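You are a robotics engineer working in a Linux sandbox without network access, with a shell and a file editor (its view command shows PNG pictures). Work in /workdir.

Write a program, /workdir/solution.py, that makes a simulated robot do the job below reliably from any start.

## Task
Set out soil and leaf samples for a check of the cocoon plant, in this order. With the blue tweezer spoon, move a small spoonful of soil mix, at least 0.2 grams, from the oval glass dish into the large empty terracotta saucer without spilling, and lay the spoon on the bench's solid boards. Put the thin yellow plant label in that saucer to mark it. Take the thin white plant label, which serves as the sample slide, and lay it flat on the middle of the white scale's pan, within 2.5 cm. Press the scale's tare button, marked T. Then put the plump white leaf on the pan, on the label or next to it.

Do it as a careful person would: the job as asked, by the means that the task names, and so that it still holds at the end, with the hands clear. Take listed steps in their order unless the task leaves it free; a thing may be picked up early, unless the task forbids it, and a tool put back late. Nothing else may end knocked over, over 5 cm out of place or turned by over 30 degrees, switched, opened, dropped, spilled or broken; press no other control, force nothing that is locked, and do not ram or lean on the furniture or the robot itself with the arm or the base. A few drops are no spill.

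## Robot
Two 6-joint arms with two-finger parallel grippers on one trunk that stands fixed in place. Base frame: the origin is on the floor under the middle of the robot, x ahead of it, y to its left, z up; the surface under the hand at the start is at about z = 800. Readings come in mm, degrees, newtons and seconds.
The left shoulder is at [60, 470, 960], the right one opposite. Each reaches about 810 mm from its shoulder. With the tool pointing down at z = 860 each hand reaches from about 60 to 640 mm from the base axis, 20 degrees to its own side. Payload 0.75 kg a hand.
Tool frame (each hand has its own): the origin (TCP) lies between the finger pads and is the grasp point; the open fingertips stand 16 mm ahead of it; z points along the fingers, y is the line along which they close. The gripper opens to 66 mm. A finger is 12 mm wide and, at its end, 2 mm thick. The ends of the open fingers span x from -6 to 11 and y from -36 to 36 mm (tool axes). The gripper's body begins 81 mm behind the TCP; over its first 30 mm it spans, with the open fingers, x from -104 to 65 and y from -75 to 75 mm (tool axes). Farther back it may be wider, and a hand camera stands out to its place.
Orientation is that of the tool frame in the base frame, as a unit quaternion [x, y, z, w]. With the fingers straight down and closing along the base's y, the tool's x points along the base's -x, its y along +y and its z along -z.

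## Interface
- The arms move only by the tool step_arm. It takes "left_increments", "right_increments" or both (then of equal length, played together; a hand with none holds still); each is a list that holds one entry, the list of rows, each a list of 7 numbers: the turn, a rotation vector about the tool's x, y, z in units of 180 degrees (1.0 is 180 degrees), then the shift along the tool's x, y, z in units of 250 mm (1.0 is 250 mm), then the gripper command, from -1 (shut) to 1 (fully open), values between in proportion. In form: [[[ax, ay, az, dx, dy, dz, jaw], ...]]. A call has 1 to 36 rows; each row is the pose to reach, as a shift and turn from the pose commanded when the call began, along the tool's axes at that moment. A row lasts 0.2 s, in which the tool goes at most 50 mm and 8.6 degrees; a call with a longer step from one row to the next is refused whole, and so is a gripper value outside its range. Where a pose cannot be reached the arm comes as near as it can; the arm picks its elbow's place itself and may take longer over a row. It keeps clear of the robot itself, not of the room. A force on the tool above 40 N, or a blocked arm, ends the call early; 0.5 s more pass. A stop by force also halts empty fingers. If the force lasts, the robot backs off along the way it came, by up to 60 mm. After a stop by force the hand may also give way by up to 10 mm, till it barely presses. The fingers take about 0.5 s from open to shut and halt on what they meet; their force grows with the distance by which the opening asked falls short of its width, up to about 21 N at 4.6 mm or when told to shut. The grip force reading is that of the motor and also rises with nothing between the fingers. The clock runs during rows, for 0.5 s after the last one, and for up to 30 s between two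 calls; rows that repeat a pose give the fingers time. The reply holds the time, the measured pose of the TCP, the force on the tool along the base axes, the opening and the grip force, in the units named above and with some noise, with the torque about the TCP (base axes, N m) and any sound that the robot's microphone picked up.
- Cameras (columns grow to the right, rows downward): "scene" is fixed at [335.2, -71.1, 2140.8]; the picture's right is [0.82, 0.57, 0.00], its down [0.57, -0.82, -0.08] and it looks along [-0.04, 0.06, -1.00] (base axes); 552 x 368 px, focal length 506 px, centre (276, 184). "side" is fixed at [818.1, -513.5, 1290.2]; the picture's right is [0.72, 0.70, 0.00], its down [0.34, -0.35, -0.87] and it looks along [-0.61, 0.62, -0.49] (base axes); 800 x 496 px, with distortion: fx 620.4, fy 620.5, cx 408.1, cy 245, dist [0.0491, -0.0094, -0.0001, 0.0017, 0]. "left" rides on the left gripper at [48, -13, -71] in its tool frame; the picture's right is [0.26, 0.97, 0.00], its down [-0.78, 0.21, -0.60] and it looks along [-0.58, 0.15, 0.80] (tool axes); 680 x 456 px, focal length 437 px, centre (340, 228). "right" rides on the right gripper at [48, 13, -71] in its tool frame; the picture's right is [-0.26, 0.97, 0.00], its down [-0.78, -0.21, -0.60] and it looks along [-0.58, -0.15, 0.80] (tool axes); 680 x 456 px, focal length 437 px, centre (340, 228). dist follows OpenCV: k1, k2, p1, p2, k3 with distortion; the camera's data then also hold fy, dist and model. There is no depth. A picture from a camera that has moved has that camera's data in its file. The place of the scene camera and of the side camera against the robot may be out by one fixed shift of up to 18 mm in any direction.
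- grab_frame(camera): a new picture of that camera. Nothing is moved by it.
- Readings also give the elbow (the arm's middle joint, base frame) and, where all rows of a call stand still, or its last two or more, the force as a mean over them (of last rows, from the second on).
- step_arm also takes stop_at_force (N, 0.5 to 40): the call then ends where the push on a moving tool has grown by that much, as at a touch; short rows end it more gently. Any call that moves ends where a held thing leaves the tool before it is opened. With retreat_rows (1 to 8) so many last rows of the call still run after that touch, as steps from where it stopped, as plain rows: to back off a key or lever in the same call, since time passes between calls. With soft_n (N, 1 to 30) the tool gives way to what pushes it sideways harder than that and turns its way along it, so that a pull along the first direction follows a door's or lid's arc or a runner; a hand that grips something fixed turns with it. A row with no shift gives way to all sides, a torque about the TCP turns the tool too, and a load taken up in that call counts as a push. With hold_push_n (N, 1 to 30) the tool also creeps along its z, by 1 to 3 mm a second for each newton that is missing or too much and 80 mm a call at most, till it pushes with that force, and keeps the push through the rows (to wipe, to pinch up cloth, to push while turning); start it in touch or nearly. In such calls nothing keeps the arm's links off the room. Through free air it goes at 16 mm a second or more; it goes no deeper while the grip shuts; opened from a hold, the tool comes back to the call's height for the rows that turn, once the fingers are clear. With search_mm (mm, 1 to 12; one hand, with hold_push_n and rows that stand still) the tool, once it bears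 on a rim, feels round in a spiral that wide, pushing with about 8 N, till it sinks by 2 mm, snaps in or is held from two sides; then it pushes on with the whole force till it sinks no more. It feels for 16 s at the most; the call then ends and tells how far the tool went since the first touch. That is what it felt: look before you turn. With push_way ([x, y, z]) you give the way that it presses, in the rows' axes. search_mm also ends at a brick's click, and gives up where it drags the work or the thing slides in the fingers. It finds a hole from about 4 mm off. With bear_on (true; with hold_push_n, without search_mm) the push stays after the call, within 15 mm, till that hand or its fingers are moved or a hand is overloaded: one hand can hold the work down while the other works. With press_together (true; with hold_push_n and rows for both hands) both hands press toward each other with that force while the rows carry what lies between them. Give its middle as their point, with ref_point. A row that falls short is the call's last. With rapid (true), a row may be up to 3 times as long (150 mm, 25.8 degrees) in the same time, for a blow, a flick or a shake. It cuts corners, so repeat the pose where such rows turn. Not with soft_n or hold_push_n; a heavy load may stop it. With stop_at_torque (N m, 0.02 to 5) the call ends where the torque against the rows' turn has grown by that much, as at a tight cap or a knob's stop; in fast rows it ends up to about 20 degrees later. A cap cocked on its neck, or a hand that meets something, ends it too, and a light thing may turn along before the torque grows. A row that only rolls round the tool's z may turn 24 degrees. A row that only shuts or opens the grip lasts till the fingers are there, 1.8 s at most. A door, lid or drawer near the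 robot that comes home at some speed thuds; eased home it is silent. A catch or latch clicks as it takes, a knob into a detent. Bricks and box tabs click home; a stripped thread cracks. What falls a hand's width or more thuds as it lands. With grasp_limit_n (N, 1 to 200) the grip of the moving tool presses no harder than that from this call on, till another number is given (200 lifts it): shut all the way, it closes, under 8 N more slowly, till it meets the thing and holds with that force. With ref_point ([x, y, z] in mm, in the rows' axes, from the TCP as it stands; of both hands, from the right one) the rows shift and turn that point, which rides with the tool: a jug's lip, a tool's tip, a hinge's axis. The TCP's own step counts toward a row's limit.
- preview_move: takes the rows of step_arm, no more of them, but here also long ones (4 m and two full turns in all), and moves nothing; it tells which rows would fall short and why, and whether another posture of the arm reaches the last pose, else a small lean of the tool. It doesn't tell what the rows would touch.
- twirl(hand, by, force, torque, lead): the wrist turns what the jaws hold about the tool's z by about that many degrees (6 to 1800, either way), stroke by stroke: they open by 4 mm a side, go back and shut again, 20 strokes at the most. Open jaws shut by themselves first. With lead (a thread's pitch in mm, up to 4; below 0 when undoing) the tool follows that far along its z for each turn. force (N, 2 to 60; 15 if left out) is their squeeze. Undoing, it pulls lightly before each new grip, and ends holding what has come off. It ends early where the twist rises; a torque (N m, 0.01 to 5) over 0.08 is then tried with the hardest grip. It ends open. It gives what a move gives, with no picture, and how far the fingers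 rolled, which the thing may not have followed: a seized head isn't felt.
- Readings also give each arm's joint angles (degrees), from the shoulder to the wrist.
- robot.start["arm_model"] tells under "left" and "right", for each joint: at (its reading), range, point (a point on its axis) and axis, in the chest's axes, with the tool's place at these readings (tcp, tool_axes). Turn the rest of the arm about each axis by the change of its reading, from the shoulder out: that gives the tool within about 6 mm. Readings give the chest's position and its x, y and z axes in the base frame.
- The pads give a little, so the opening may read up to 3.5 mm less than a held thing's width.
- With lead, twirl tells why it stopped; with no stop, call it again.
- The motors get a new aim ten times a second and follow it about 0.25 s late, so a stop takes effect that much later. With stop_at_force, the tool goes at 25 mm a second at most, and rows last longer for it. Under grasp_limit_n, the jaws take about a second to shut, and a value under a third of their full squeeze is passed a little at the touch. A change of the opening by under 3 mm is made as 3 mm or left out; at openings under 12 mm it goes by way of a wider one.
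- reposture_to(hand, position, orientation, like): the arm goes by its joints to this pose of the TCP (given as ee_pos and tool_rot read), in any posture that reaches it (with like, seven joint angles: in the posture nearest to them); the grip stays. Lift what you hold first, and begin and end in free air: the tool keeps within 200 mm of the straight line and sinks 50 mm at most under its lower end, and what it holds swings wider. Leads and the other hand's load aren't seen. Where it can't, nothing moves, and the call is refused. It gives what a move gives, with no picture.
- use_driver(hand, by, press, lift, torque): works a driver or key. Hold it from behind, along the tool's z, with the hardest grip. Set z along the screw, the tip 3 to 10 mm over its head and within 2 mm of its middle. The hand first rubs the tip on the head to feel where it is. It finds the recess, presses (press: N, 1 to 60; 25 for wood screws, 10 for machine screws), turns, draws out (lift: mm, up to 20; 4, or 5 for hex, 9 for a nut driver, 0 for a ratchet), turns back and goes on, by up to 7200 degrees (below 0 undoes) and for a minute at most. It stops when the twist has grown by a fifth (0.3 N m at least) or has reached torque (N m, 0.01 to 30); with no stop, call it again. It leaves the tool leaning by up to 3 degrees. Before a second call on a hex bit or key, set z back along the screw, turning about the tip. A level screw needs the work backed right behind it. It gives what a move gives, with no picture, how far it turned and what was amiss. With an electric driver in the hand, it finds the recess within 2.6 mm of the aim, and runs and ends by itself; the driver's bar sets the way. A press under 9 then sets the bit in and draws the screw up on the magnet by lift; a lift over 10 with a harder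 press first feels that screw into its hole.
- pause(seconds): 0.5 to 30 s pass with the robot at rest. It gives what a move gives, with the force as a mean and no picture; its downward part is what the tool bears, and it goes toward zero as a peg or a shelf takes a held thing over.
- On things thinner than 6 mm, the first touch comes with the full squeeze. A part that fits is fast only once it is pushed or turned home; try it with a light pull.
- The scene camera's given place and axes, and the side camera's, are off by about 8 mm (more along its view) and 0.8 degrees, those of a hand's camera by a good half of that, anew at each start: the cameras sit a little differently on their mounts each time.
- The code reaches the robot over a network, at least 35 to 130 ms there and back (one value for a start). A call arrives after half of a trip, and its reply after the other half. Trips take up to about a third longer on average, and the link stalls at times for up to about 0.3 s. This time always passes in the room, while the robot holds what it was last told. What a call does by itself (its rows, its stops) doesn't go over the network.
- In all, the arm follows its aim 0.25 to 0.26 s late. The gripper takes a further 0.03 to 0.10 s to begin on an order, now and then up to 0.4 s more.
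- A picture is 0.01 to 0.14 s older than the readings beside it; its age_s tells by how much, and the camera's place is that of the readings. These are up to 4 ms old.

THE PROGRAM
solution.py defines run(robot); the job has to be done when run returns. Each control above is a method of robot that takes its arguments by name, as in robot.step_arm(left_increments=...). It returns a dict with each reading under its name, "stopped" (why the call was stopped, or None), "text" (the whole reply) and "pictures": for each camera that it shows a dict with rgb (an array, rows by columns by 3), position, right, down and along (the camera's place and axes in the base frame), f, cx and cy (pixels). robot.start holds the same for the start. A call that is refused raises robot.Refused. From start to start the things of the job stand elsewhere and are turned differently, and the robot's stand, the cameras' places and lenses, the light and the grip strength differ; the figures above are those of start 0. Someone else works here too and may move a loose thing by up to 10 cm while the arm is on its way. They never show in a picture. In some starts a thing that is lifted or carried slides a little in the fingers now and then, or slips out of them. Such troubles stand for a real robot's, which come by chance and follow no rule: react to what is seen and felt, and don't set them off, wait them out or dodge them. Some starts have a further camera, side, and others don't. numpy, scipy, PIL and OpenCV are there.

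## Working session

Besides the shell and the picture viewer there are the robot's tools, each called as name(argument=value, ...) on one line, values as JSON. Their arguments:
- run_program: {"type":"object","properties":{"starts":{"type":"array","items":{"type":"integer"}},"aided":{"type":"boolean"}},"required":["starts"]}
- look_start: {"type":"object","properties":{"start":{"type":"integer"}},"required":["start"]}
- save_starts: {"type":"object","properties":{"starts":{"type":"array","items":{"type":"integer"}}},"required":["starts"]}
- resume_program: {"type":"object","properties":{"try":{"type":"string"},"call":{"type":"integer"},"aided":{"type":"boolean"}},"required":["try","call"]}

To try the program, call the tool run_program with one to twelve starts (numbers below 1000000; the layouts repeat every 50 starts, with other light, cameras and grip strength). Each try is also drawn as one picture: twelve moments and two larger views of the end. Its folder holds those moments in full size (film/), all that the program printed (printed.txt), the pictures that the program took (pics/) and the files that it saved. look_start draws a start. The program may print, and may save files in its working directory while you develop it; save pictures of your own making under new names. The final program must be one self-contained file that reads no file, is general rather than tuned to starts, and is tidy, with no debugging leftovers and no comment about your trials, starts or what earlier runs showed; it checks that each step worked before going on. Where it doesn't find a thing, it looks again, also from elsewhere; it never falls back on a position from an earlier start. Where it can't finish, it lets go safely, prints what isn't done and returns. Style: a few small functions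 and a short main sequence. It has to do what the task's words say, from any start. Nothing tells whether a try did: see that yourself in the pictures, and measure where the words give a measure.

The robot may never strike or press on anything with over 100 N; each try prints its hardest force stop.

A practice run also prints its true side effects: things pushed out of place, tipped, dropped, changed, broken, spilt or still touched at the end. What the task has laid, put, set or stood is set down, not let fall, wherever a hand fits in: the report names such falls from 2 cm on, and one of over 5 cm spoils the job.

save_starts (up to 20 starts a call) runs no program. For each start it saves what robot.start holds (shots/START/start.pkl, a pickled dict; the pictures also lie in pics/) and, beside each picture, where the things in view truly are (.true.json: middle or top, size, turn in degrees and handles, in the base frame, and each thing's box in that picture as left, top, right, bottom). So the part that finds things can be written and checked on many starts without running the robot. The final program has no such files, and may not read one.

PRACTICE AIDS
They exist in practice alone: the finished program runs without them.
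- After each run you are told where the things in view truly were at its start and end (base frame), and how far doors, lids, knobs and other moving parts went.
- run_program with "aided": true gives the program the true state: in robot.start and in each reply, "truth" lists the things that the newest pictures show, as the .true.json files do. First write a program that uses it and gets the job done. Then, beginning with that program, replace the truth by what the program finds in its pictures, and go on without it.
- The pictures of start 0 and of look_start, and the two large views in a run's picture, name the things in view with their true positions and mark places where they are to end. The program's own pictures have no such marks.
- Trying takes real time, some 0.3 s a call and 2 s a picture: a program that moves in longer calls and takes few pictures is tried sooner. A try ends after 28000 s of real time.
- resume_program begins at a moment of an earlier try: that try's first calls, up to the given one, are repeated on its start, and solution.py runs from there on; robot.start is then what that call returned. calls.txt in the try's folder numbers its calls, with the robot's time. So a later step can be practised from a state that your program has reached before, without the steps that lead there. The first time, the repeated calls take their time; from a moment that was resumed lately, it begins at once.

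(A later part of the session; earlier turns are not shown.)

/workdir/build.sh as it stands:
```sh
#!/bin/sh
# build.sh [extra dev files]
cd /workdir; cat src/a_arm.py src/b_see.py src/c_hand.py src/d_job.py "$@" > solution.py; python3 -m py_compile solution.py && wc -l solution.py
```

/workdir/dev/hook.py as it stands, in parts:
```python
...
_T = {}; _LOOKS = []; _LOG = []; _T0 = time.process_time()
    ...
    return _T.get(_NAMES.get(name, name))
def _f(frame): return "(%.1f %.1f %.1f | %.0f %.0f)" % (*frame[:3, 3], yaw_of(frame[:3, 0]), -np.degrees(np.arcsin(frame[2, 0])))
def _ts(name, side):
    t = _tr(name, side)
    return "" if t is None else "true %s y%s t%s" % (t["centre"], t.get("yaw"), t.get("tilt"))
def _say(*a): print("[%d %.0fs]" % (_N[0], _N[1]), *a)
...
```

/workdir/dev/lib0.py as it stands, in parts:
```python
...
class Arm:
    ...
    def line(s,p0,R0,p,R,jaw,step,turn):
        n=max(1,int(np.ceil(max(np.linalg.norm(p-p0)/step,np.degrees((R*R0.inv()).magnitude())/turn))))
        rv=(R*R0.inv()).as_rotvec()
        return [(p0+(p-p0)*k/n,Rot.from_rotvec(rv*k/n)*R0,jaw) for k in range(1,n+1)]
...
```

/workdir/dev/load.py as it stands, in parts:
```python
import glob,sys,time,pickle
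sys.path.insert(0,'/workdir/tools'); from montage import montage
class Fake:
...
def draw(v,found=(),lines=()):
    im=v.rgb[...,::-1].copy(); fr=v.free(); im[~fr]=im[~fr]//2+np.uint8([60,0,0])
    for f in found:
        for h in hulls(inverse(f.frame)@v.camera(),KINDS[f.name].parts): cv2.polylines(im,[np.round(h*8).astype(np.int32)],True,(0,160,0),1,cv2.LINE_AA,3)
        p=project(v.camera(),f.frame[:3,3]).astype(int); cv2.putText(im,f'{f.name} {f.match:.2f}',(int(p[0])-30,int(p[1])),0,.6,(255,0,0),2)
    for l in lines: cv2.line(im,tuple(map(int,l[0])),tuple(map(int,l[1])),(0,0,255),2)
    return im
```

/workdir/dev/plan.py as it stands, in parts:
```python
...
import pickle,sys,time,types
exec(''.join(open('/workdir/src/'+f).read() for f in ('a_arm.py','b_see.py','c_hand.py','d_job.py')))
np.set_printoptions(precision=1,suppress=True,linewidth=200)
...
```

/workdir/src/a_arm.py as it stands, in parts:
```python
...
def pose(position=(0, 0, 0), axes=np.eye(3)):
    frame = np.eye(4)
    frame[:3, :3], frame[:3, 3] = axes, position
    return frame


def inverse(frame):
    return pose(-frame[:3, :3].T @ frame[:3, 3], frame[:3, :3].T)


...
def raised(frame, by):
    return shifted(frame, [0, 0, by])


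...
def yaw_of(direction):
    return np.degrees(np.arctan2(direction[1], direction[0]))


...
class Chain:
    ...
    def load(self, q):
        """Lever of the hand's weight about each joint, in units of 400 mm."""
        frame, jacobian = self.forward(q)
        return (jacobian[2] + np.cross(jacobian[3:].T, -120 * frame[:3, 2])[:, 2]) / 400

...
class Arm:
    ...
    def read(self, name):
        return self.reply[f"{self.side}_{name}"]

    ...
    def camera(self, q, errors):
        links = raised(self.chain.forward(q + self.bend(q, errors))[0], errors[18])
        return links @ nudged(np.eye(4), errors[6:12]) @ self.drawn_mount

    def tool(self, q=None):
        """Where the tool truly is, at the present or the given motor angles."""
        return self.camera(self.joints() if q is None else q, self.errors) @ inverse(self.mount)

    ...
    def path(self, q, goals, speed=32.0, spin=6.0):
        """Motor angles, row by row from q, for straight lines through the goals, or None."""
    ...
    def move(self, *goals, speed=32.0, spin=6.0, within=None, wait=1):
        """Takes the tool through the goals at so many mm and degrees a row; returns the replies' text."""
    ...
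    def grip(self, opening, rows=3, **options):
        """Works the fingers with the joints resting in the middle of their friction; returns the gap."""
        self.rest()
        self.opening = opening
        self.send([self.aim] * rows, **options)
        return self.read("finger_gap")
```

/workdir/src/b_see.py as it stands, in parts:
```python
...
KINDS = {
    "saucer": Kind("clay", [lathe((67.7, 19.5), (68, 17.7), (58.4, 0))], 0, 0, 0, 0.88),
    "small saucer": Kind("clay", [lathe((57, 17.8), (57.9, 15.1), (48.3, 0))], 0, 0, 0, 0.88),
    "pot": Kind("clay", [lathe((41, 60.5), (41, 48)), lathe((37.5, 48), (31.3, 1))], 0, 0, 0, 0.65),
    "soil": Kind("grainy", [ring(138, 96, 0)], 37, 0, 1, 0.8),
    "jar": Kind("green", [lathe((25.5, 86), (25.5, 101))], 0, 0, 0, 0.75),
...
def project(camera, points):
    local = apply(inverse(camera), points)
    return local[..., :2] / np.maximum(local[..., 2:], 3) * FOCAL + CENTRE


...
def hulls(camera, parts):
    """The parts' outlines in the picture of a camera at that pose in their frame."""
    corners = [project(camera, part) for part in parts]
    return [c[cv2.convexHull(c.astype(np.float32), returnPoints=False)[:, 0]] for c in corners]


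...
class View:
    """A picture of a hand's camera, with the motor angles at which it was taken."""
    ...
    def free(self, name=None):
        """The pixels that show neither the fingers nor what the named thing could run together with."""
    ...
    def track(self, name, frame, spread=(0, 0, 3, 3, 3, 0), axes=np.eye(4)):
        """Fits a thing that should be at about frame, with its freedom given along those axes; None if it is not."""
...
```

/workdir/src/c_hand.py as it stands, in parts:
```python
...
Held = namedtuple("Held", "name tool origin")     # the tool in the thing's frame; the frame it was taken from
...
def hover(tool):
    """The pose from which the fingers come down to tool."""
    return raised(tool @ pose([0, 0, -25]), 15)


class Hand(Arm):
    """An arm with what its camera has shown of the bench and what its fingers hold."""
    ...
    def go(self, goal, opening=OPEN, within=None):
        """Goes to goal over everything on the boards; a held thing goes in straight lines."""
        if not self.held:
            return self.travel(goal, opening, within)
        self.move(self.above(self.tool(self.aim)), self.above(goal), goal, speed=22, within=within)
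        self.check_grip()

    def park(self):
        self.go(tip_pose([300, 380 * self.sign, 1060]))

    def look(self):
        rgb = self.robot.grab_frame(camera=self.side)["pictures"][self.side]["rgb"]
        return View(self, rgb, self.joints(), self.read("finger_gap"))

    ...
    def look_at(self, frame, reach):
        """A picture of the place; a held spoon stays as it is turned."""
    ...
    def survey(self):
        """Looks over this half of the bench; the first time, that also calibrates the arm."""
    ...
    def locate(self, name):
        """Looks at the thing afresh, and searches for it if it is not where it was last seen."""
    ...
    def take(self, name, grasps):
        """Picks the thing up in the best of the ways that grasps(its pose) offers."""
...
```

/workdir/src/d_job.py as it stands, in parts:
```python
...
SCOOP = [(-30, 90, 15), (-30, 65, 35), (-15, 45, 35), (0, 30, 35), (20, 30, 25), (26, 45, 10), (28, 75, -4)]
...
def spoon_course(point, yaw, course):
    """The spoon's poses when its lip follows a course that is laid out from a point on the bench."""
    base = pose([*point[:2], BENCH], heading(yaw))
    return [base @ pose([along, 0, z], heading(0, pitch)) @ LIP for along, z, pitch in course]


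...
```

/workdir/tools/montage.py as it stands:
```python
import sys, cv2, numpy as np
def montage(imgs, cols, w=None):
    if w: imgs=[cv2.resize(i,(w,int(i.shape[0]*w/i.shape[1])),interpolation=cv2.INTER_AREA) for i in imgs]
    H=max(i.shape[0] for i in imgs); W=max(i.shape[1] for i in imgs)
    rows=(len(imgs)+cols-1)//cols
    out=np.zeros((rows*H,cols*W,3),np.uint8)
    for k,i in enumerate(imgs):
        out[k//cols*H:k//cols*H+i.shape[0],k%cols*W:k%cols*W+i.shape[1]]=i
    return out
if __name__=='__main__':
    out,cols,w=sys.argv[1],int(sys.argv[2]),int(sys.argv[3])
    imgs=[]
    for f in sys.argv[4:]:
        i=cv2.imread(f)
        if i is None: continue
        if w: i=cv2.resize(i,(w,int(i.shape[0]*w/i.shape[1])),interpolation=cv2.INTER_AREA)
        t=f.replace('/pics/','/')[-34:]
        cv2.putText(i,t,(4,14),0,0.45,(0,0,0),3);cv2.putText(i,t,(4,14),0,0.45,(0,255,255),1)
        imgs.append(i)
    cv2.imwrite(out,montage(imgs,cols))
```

run_program(starts=[0], aided=true)

```text
start 0: the program ran to its end; ended at 632 s after 223 calls; force stops 0; side effects: label doesn't lie flat; picture: runs/013_start0/film.png
truly, at the start (base frame, mm): tweezer spoon middle [270.0, -167.0, 805.0], turned 85.0 degrees; oval glass dish middle [410.0, 45.0, 826.0], turned 0.0 degrees; pot saucer middle [430.0, -160.0, 810.0], turned -90.0 degrees; potting bench top [460.0, 0.0, 800.0], turned -90.0 degrees; plant label middle [570.0, -130.0, 861.0], turned 0.0 degrees; plant label middle [576.0, 220.0, 848.0], turned 0.0 degrees; kitchen scale pan top [408.0, 290.0, 818.0], turned -90.0 degrees; kitchen scale tare button middle [304.0, 235.0, 819.0], slid to -0.0 (shut 0.0, open 2.0); cocoon plant leaf middle [535.0, 279.0, 805.0], turned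 -129.0 degrees; sprung prong of the tweezer spoon middle [261.0, -194.0, 805.0], turned to -0.0 degrees (shut 0.0, open 15.0); kitchen scale middle [390.0, 290.0, 809.0], turned -90.0 degrees; little terracotta pot middle [570.0, -130.0, 830.0], turned -90.0 degrees; shrivelled leaf middle [543.0, -232.0, 803.0], turned -55.0 degrees; tool drawer middle [416.0, 0.0, 705.0], slid to 0.0 (shut 0.0, open 320.0); little terracotta pot middle [620.0, 220.0, 830.0], turned -90.0 degrees; cream glazed pot middle [575.0, -385.0, 858.0], turned -90.0 degrees
truly, at the end (base frame, mm): tweezer spoon middle [270.0, -188.0, 805.0], turned 84.0 degrees; oval glass dish middle [410.0, 45.0, 826.0], turned 0.0 degrees; pot saucer middle [430.0, -160.0, 810.0], turned -90.0 degrees; potting bench top [460.0, 0.0, 800.0], turned -90.0 degrees; plant label middle [570.0, -130.0, 861.0], turned 0.0 degrees; plant label middle [576.0, 220.0, 848.0], turned 0.0 degrees; kitchen scale pan top [408.0, 290.0, 818.0], turned -90.0 degrees; kitchen scale tare button middle [304.0, 235.0, 819.0], slid to -0.0 (shut 0.0, open 2.0); cocoon plant leaf middle [535.0, 279.0, 805.0], turned -129.0 degrees; kitchen scale middle [390.0, 290.0, 809.0], turned -90.0 degrees; sprung prong of the tweezer spoon middle [260.0, -215.0, 805.0], turned to -0.0 degrees (shut 0.0, open 15.0); cream glazed pot middle [575.0, -385.0, 858.0], turned -90.0 degrees; lid middle [600.0, 555.0, 894.0], turned -90.0 degrees; shrivelled leaf middle [543.0, -232.0, 803.0], turned -55.0 degrees; pebble cup middle [575.0, -545.0, 838.0], turned -90.0 degrees; cloth drawer middle [417.0, -533.0, 705.0], slid to 0.0 (shut 0.0, open 320.0)
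truly, parts that move: kitchen scale tare button slides from 0 (shut) to 2 (open) mm: -0 at the start, -0 to -0 on the way, -0 at the end; sprung prong of the tweezer spoon turns from 0 (shut) to 15 (open) degrees: -0 at the start, -0 to 0.1 on the way, -0 at the end; tool drawer slides from 0 (shut) to 320 (open) mm: 0 at the start, 0 to 0 on the way, 0 at the end; cloth drawer slides from 0 (shut) to 320 (open) mm: 0 at the start, 0 to 0 on the way, 0 at the end
xis [-0.   -0.29 -0.96]
[159 428s]   track saucer (432.4 -164.1 800.0 | 171 -0) m0.90 d3.3 true [430.0, -160.0, 810.0] y-90.0 t0
[163 440s]   track saucer (433.5 -161.0 800.0 | 168 -0) m0.83 d3.3 true [430.0, -160.0, 810.0] y-90.0 t0
[163 440s]   granules 0 
[163 440s]   way cost 6.2 room 70 z axis [ 0.17  0.65 -0.74]
[167 456s]   way cost 0.0 room 52 z axis [-0.   -0.29 -0.96]
[169 462s]   track saucer (432.5 -163.9 800.0 | 170 -0) m0.90 d3.1 true [430.0, -160.0, 810.0] y-90.0 t0
[173 474s]   track saucer (433.5 -161.1 800.0 | 168 -0) m0.84 d3.0 true [430.0, -160.0, 810.0] y-90.0 t0
[173 474s]   granules 30 [ 438. -171.  808.]
move_soil: too little soil has reached the saucer
[175 482s]   grip 26 -> 25.8 tip [ 275.4 -169.2  807.7]
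[178 490s] locate saucer (433.0 -160.9 800.0 | 132 -0) true [430.0, -160.0, 810.0] y-90.0 t0
[180 493s] locate soil (400.8 34.0 837.0 | -173 -0) true [410.0, 45.0, 826.0] y0.0 t0
[182 497s] locate spoon (272.6 -186.8 805.0 | 84 -0) true [270.0, -187.0, 805.0] y84.0 t0
[182 497s]   way cost 0.0 room 57 z axis [ 0.06  0.61 -0.79]
[186 505s]   track spoon (272.2 -188.6 805.0 | 84 -0) m0.77 d1.9 true [270.0, -187.0, 805.0] y84.0 t0
[190 512s]   grip 0 -> 7.1 tip [ 272.1 -177.9  803.6]
[191 514s]   way cost 6.2 room 68 z axis [ 0.17  0.65 -0.74]
[195 531s]   way cost 0.0 room 53 z axis [-0.01 -0.29 -0.96]
[197 537s]   track saucer (432.7 -163.8 800.0 | 135 -0) m0.98 d2.9 true [430.0, -160.0, 810.0] y-90.0 t0
[201 549s]   track saucer (433.4 -160.6 800.0 | 138 -0) m0.98 d3.2 true [430.0, -160.0, 810.0] y-90.0 t0
[201 549s]   granules 0 
[201 549s]   way cost 6.2 room 68 z axis [ 0.17  0.65 -0.74]
[204 564s]   way cost 0.0 room 53 z axis [-0.01 -0.29 -0.96]
[206 570s]   track saucer (432.2 -164.3 800.0 | 136 -0) m0.97 d3.9 true [430.0, -160.0, 810.0] y-90.0 t0
[210 582s]   track saucer (434.2 -160.4 800.0 | 134 -0) m0.98 d4.3 true [430.0, -160.0, 810.0] y-90.0 t0
[210 582s]   granules 0 
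[210 582s]   way cost 6.2 room 68 z axis [ 0.17  0.65 -0.74]
[213 597s]   way cost 0.0 room 53 z axis [-0.01 -0.29 -0.96]
[215 603s]   track saucer (431.9 -164.2 800.0 | 136 -0) m0.97 d4.4 true [430.0, -160.0, 810.0] y-90.0 t0
[219 615s]   track saucer (433.7 -160.5 800.0 | 144 -0) m0.98 d4.1 true [430.0, -160.0, 810.0] y-90.0 t0
[219 615s]   granules 0 
move_soil: too little soil has reached the saucer
[221 623s]   grip 26 -> 26.0 tip [ 274.1 -176.4  804.4]
Not done: move_soil, lay_spoon, mark_saucer, lay_slide, press_tare, add_leaf
[223 632s] cpu 42
```

```bash
cd /workdir && head -32 runs/013_start0/printed.txt | cut -c1-150; grep granules runs/013_start0/printed.txt | tr '\n' ' '; p=runs/013_start0/pics; python3 tools/montage.py view/m.png 4 480 $(ls $p/*_right.png | sed -n 15,30p)
```

```text
[24 42s] survey right front 222.9 cpu 9 saucer 1.00 433,-161; pot 0.96 574,-130; yellow label 0.96 575,-130; soil 0.93 412,35; spoon 0.83 273,-167; so
[26 54s] locate saucer (433.5 -160.9 800.0 | 136 -0) true [430.0, -160.0, 810.0] y-90.0 t0
[28 57s] locate soil (408.1 39.3 837.0 | -178 -0) true [410.0, 45.0, 826.0] y0.0 t0
[30 61s] locate spoon (272.4 -167.7 805.0 | 85 -0) true [270.0, -167.0, 805.0] y85.0 t0
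[30 61s]   way cost 0.0 room 53 z axis [ 0.05  0.61 -0.79]
[36 71s]   track spoon (271.9 -170.2 805.0 | 85 -0) m0.91 d2.5 true [270.0, -167.0, 805.0] y85.0 t0
[42 79s]   grip 0 -> 7.1 tip [ 273.3 -159.5  804.4]
[43 81s]   way cost 6.2 room 69 z axis [ 0.17  0.65 -0.74]
[47 99s]   way cost 0.0 room 58 z axis [-0.   -0.29 -0.96]
[49 105s]   track saucer (432.6 -163.8 800.0 | 137 -0) m0.90 d3.0 true [430.0, -160.0, 810.0] y-90.0 t0
[53 116s]   track saucer (433.6 -160.9 800.0 | 136 -0) m0.82 d3.1 true [430.0, -160.0, 810.0] y-90.0 t0
[53 116s]   granules 0 
[53 116s]   way cost 6.2 room 69 z axis [ 0.17  0.65 -0.74]
[56 132s]   way cost 0.0 room 58 z axis [-0.   -0.29 -0.96]
[60 140s]   track saucer (432.1 -164.1 800.0 | 135 -0) m0.89 d3.6 true [430.0, -160.0, 810.0] y-90.0 t0
[64 151s]   track saucer (434.1 -160.7 800.0 | 134 -0) m0.82 d4.0 true [430.0, -160.0, 810.0] y-90.0 t0
[64 151s]   granules 0 
[64 151s]   way cost 6.2 room 69 z axis [ 0.17  0.65 -0.74]
[67 167s]   way cost 0.0 room 58 z axis [-0.   -0.29 -0.96]
[69 173s]   track saucer (432.3 -164.2 800.0 | 135 -0) m0.89 d4.0 true [430.0, -160.0, 810.0] y-90.0 t0
[73 184s]   track saucer (433.8 -160.8 800.0 | 134 -0) m0.82 d3.7 true [430.0, -160.0, 810.0] y-90.0 t0
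[73 184s]   granules 0 
move_soil: too little soil has reached the saucer
[75 193s]   grip 26 -> 25.8 tip [ 272.6 -160.1  805. ]
[78 201s] locate saucer (433.5 -161.5 800.0 | 151 -0) true [430.0, -160.0, 810.0] y-90.0 t0
[80 204s] locate soil (401.6 33.8 837.0 | -175 -0) true [410.0, 45.0, 826.0] y0.0 t0
[82 208s] locate spoon (271.8 -178.1 805.0 | 85 -0) true [269.0, -177.0, 805.0] y85.0 t0
[82 208s]   way cost 0.0 room 55 z axis [ 0.06  0.61 -0.79]
[85 215s]   track spoon (271.3 -178.9 805.0 | 84 -0) m0.75 d0.8 true [269.0, -177.0, 805.0] y85.0 t0
[91 223s]   grip 0 -> 7.1 tip [ 272.6 -169.1  804.3]
[92 225s]   way cost 6.2 room 69 z axis [ 0.17  0.64 -0.75]
[96 243s]   way cost 0.0 room 54 z axis [-0.   -0.3  -0.95]
[53 116s]   granules 0  [64 151s]   granules 0  [73 184s]   granules 0  [102 261s]   granules 0  [111 293s]   granules 0  [120 326s]   granules 0  [150 403s]   granules 0  [163 440s]   granules 0  [173 474s]   granules 30 [ 438. -171.  808.] [201 549s]   granules 0  [210 582s]   granules 0  [219 615s]   granules 0  
```

View /workdir/view/m.png

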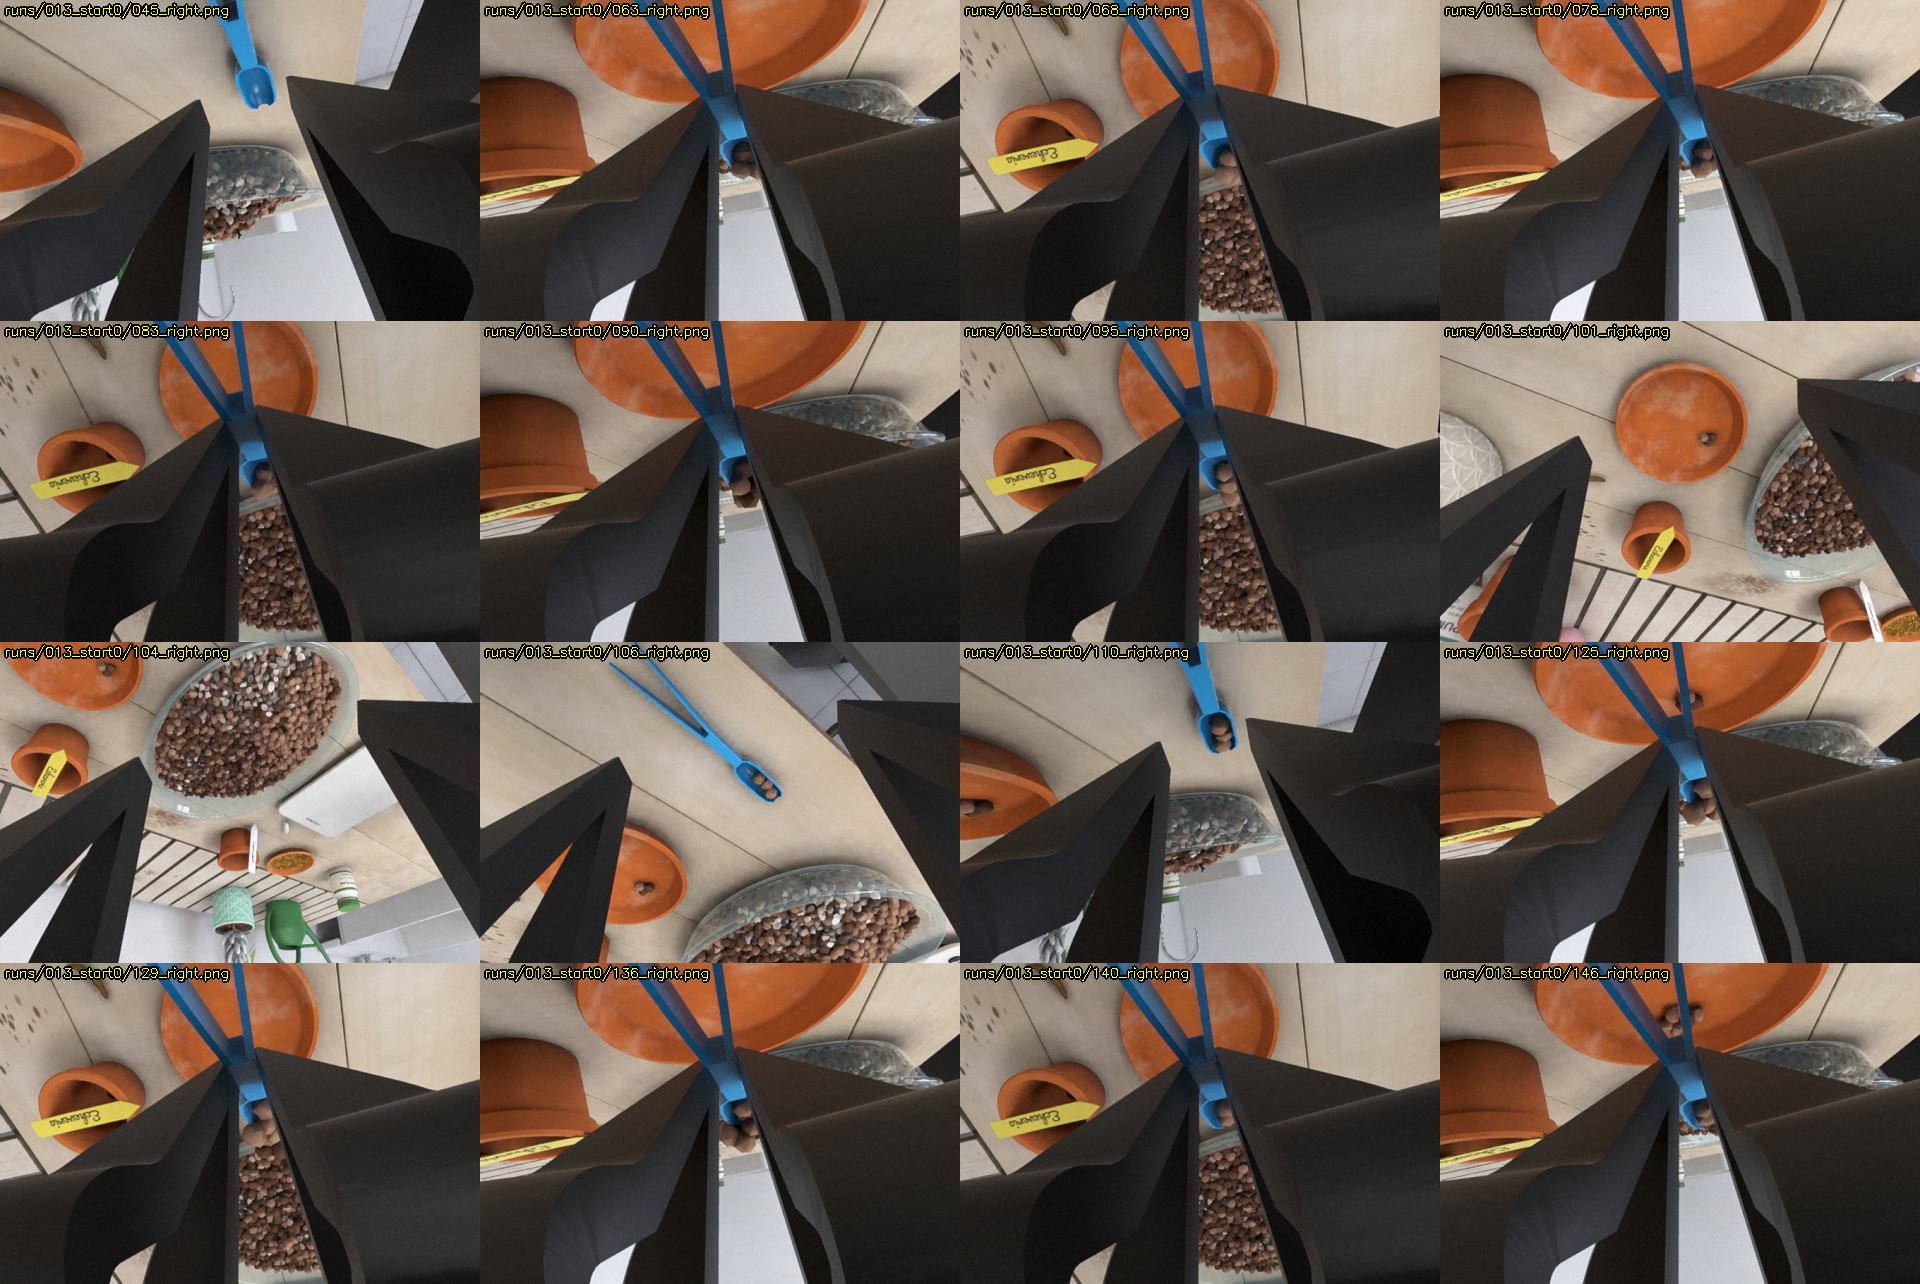

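```bash
cd /workdir && cat > dev/off.py <<'EOF'
# offline access to a run's looks: for v,l in looks('runs/013_start0')
import pickle,sys,time,types,glob,os,re
exec(''.join(open('/workdir/src/'+f).read() for f in ('a_arm.py','b_see.py','c_hand.py','d_job.py')))
sys.path.insert(0,'/workdir/tools'); from montage import montage
np.set_printoptions(precision=1,suppress=True,linewidth=200)
def looks(run):
    st,L,G=pickle.load(open(run+'/log.pkl','rb'))
    files={s:sorted(glob.glob(f'{run}/pics/*_{s}.png'))[1:] for s in('left','right')}; k={'left':0,'right':0}
    for l in L:
        h=Hand(types.SimpleNamespace(start=st),l['side'],[],[]); h.errors,h.mount,h.wood,h.front,h.known=l['errors'],l['mount'],l['wood'],l['front'],l['known']
        h.held=l['held'] and Held(*l['held']); l['file']=files[l['side']][k[l['side']]]; k[l['side']]+=1
        yield View(h,cv2.imread(l['file'])[...,::-1].copy(),l['q'],l['gap']),l
def draw(v,found=(),lines=(),name=None):
    im=v.rgb[...,::-1].copy(); fr=v.free(name); im[~fr]=im[~fr]//2+np.uint8([60,0,0])
    for f in found:
        for h in hulls(inverse(f.frame)@v.camera(),KINDS[f.name].parts): cv2.polylines(im,[np.round(h*8).astype(np.int32)],True,(0,160,0),1,cv2.LINE_AA,3)
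        p=project(v.camera(),f.frame[:3,3]).astype(int); cv2.putText(im,f'{f.name} {f.match:.2f}',(int(p[0])-30,int(p[1])),0,.6,(255,0,0),2)
    for l in lines: cv2.line(im,tuple(map(int,l[0])),tuple(map(int,l[1])),(0,0,255),2)
    return im
def fs(frame): return "(%.1f %.1f %.1f | %.0f %.0f)" % (*frame[:3, 3], yaw_of(frame[:3, 0]), -np.degrees(np.arcsin(frame[2, 0])))
EOF
cat > /tmp/t.py <<'EOF'
exec(open('/workdir/dev/off.py').read())
im=[]
for v,l in looks('runs/013_start0'):
    if v.held:
        T=v.hand.tool(v.q); E=T@inverse(v.held.tool); t=l['truth']['tweezer spoon']
        s=v.track('spoon',E,(0,10,1,5,0.5,3),T)
        print(l['n'],fs(E),t['centre'],t['yaw'],t['tilt'],'|',s and (fs(s.frame),round(s.match,2)))
        if len(im)<4 and s: im.append(draw(v,[s],name='spoon'))
        if l['n']>130: break
cv2.imwrite('view/m.png',montage(im,2))
EOF
python3 /tmp/t.py
```

```text
49 (432.8 -222.2 869.1 | 90 -4) [431.0, -222.0, 868.0] 90.0 6 | None
53 (416.7 -189.2 1004.4 | 91 48) [415.0, -192.0, 1004.0] 90.0 45 | ('(420.7 -187.8 996.4 | 82 48)', np.float64(0.66))
60 (433.3 -222.6 870.8 | 90 -4) [432.0, -222.0, 870.0] 89.0 7 | ('(433.6 -209.2 869.0 | 92 -13)', np.float64(0.57))
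64 (415.8 -188.6 1005.3 | 89 48) [414.0, -191.0, 1005.0] 89.0 45 | ('(417.5 -185.1 990.8 | 89 47)', np.float64(0.77))
69 (434.2 -221.0 871.0 | 90 -4) [433.0, -223.0, 870.0] 89.0 6 | ('(434.4 -209.2 869.0 | 93 -14)', np.float64(0.56))
73 (416.3 -188.7 1004.6 | 91 48) [415.0, -193.0, 1006.0] 90.0 45 | ('(415.8 -179.0 986.6 | 96 38)', np.float64(0.57))
98 (432.9 -221.6 869.5 | 90 -4) [431.0, -221.0, 869.0] 90.0 4 | ('(433.4 -199.4 867.2 | 93 -10)', np.float64(0.56))
102 (416.3 -187.8 1005.7 | 90 47) [415.0, -190.0, 1006.0] 90.0 47 | ('(415.9 -179.1 987.1 | 95 44)', np.float64(0.59))
107 (434.0 -221.3 870.0 | 90 -4) [432.0, -221.0, 869.0] 90.0 4 | ('(433.7 -208.6 867.8 | 93 -10)', np.float64(0.59))
111 (416.8 -187.1 1004.8 | 90 47) [415.0, -190.0, 1005.0] 90.0 48 | ('(416.0 -177.7 985.5 | 95 44)', np.float64(0.56))
116 (433.8 -220.9 869.6 | 90 -4) [432.0, -221.0, 868.0] 90.0 4 | ('(434.6 -201.1 863.1 | 92 -4)', np.float64(0.66))
120 (417.7 -187.1 1005.1 | 91 47) [416.0, -190.0, 1005.0] 91.0 48 | ('(416.9 -178.1 986.8 | 96 44)', np.float64(0.57))
146 (432.4 -221.8 869.1 | 90 -4) [431.0, -220.0, 869.0] 90.0 3 | ('(432.5 -198.1 867.2 | 94 -11)', np.float64(0.57))
```

View /workdir/view/m.png

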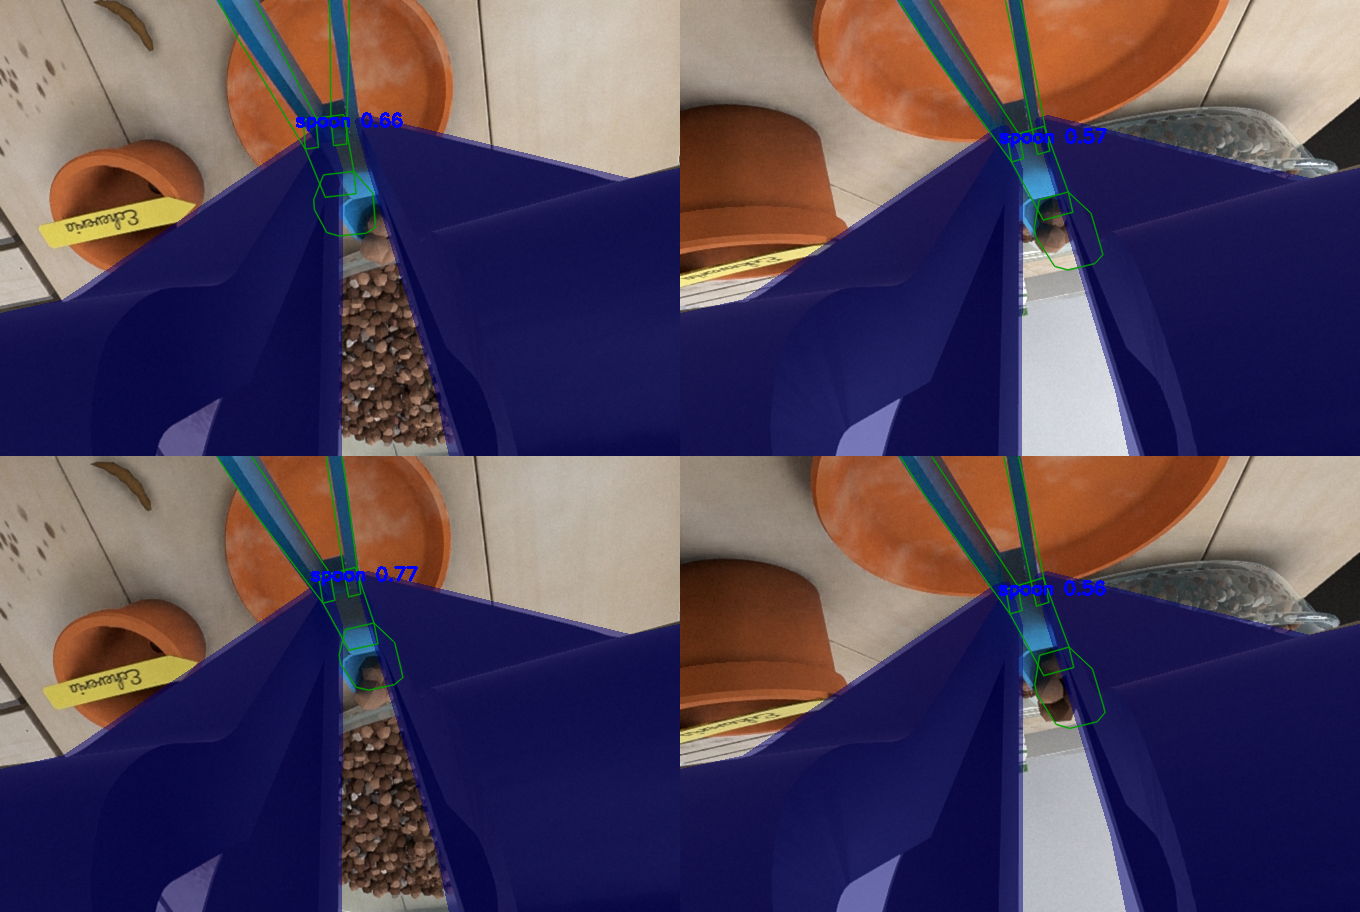

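```bash
cd /workdir && cat > dev/x1.py <<'EOF'
def _test(robot):
    R = Hand(robot, "right", ["saucer", "pot"], ["soil", "spoon", "yellow label"]); L = Hand(robot, "left", [], [])
    L.park(); R.survey(); R.locate("saucer"); R.locate("soil"); R.take("spoon", spoon_grasps)
    soil = R.known["soil"][:3, 3]; sau = R.known["saucer"][:3, 3]
    T = lambda p, yaw, c: [s @ R.held.tool for s in spoon_course(p, yaw, c)]
    flat = np.minimum(SCOOP, [99, 99, 25]); deep = np.array(SCOOP) - [0, 6, 0]
    for k, (off, course) in enumerate([((-30, -15), SCOOP), ((-60, 0), SCOOP), ((0, -30), flat), ((-30, -15), deep), ((-45, -30), flat)]):
        w = T(soil + [*off, 0], 75, course)
        R.go(w[0]); R.move(*w[1:], speed=6, spin=3); _say("scoop", k)
        w = T(sau + [0, 0, 0] if k < 4 else [300, -330], 135, [(0, 75, -4), (0, 35, 0), (5, 28, 30), (10, 25, 55), (10, 25, 70), (10, 25, 85), (10, 28, 98)])
        R.go(w[0]); R.look(); R.move(*w[1:4], speed=7, spin=3.5, wait=3); R.look()
        for p in w[4:]:
            R.move(p, spin=3.5, wait=3); R.look()
        robot.grab_frame(camera="side")
        R.move(raised(w[3], 60))
    tool = raised(R.held.origin @ R.held.tool, 1)
    R.go(raised(tool, 40)); R.move(tool, speed=6, within=1); R.look(); _say(_ts("spoon", "right")); R.grip(20, 4); R.look(); _say(_ts("spoon", "right"))
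    R.held = None; R.move(hover(tool), speed=10); R.look(); _say(_ts("spoon", "right"))
    R.look_at(R.known["saucer"], 220); R.look_at(pose([300, -330, 800]), 220); _say([t for t in _T.values()][:30].__len__(), list(_T))
EOF
./build.sh dev/hook.py dev/x1.py
```

```text
1192 solution.py
```

run_program(starts=[0], aided=true)

```text
start 0: the program ran to its end; ended at 298 s after 126 calls; force stops 0; side effects: label doesn't lie flat; picture: runs/014_start0/film.png
truly, at the start (base frame, mm): tweezer spoon middle [270.0, -167.0, 805.0], turned 85.0 degrees; oval glass dish middle [410.0, 45.0, 826.0], turned 0.0 degrees; pot saucer middle [430.0, -160.0, 810.0], turned -90.0 degrees; potting bench top [460.0, 0.0, 800.0], turned -90.0 degrees; plant label middle [570.0, -130.0, 861.0], turned 0.0 degrees; plant label middle [576.0, 220.0, 848.0], turned 0.0 degrees; kitchen scale pan top [408.0, 290.0, 818.0], turned -90.0 degrees; kitchen scale tare button middle [304.0, 235.0, 819.0], slid to -0.0 (shut 0.0, open 2.0); cocoon plant leaf middle [535.0, 279.0, 805.0], turned -129.0 degrees; sprung prong of the tweezer spoon middle [261.0, -194.0, 805.0], turned to -0.0 degrees (shut 0.0, open 15.0); kitchen scale middle [390.0, 290.0, 809.0], turned -90.0 degrees; little terracotta pot middle [570.0, -130.0, 830.0], turned -90.0 degrees; shrivelled leaf middle [543.0, -232.0, 803.0], turned -55.0 degrees; tool drawer middle [416.0, 0.0, 705.0], slid to 0.0 (shut 0.0, open 320.0); little terracotta pot middle [620.0, 220.0, 830.0], turned -90.0 degrees; cream glazed pot middle [575.0, -385.0, 858.0], turned -90.0 degrees
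truly, at the end (base frame, mm): tweezer spoon middle [270.0, -176.0, 805.0], turned 85.0 degrees; oval glass dish middle [410.0, 45.0, 826.0], turned 0.0 degrees; pot saucer middle [430.0, -160.0, 810.0], turned -90.0 degrees; potting bench top [460.0, 0.0, 800.0], turned -90.0 degrees; plant label middle [570.0, -130.0, 861.0], turned 0.0 degrees; plant label middle [576.0, 220.0, 848.0], turned 0.0 degrees; kitchen scale pan top [408.0, 290.0, 818.0], turned -90.0 degrees; kitchen scale tare button middle [304.0, 235.0, 819.0], slid to -0.0 (shut 0.0, open 2.0); cocoon plant leaf middle [535.0, 279.0, 805.0], turned -129.0 degrees; sprung prong of the tweezer spoon middle [261.0, -203.0, 805.0], turned to -0.0 degrees (shut 0.0, open 15.0); kitchen scale middle [390.0, 290.0, 809.0], turned -90.0 degrees; shrivelled leaf middle [543.0, -232.0, 803.0], turned -55.0 degrees; cream glazed pot middle [575.0, -385.0, 858.0], turned -90.0 degrees; cloth drawer middle [417.0, -533.0, 705.0], slid to 0.0 (shut 0.0, open 320.0); lid middle [600.0, 555.0, 894.0], turned -90.0 degrees; pebble cup middle [575.0, -545.0, 838.0], turned -90.0 degrees
truly, parts that move: kitchen scale tare button slides from 0 (shut) to 2 (open) mm: -0 at the start, -0 to -0 on the way, -0 at the end; sprung prong of the tweezer spoon turns from 0 (shut) to 15 (open) degrees: -0 at the start, -0 to -0 on the way, -0 at the end; tool drawer slides from 0 (shut) to 320 (open) mm: 0 at the start, 0 to 0 on the way, 0 at the end; cloth drawer slides from 0 (shut) to 320 (open) mm: 0 at the start, 0 to 0 on the way, 0 at the end
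[24 42s] survey right front 223.1 cpu 10 saucer 1.00 434,-161; pot 0.96 574,-131; yellow label 0.97 576,-130; spoon 0.92 273,-168; soil 0.93 413,36; soil 0.87 363,76; soil 0.82 384,53; pot 0.77 430,-182; pot 0.73 746,-249; pot 0.69 424,-207
[26 55s] locate saucer (433.6 -160.8 800.0 | 142 -0) true [430.0, -160.0, 810.0] y-90.0 t0
[28 58s] locate soil (407.4 39.3 837.0 | -179 -0) true [410.0, 45.0, 826.0] y0.0 t0
[30 62s] locate spoon (272.7 -167.4 805.0 | 85 -0) true [270.0, -167.0, 805.0] y85.0 t0
[30 62s]   way cost 0.0 room 52 z axis [ 0.05  0.61 -0.79]
[33 69s]   track spoon (272.6 -169.1 805.0 | 85 -0) m0.90 d1.6 true [270.0, -167.0, 805.0] y85.0 t0
[36 74s]   grip 0 -> 7.1 tip [ 273.6 -158.3  803.6]
[40 91s] scoop 0
[55 130s] scoop 1
[70 168s] scoop 2
[85 208s] scoop 3
[100 246s] scoop 4
[116 282s] true [270.0, -175.0, 806.0] y85.0 t1
[117 284s]   grip 20 -> 19.8 tip [ 273.7 -157.8  804.2]
[118 284s] true [270.0, -176.0, 805.0] y85.0 t0
[120 286s] true [270.0, -176.0, 805.0] y85.0 t0
[126 298s] 20 ['tweezer spoon', 'oval glass dish', 'pot saucer', 'yellow label', 'white label', 'kitchen scale tare button', 'cocoon plant leaf', 'sprung prong of the tweezer spoon', 'kitchen scale', 'potR', 'shrivelled leaf', 'tool drawer', 'potL', 'cream glazed pot', 'lid', 'fertiliser jar', 'cloth drawer', 'pebble cup', 'large terracotta pot', 'fertiliser saucer']
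[126 298s] cpu 12
```

```bash
cd /workdir && python3 - <<'EOF'
import glob,cv2,sys
sys.path.insert(0,'tools'); from montage import montage
f=sorted(glob.glob('runs/014_start0/pics/*_right.png'))[15:]
print(len(f))
im=[cv2.imread(x) for x in f]
a=[cv2.resize(i[60:330,220:490],None,fx=1.1,fy=1.1) for i in im[:25]]
cv2.imwrite('view/m.png',montage(a,5)); cv2.imwrite('view/m2.png',montage(im[25:]+[cv2.imread(sorted(glob.glob('runs/014_start0/pics/*_side.png'))[2])[:456,:680]],3,600))
EOF
```

```text
30
```

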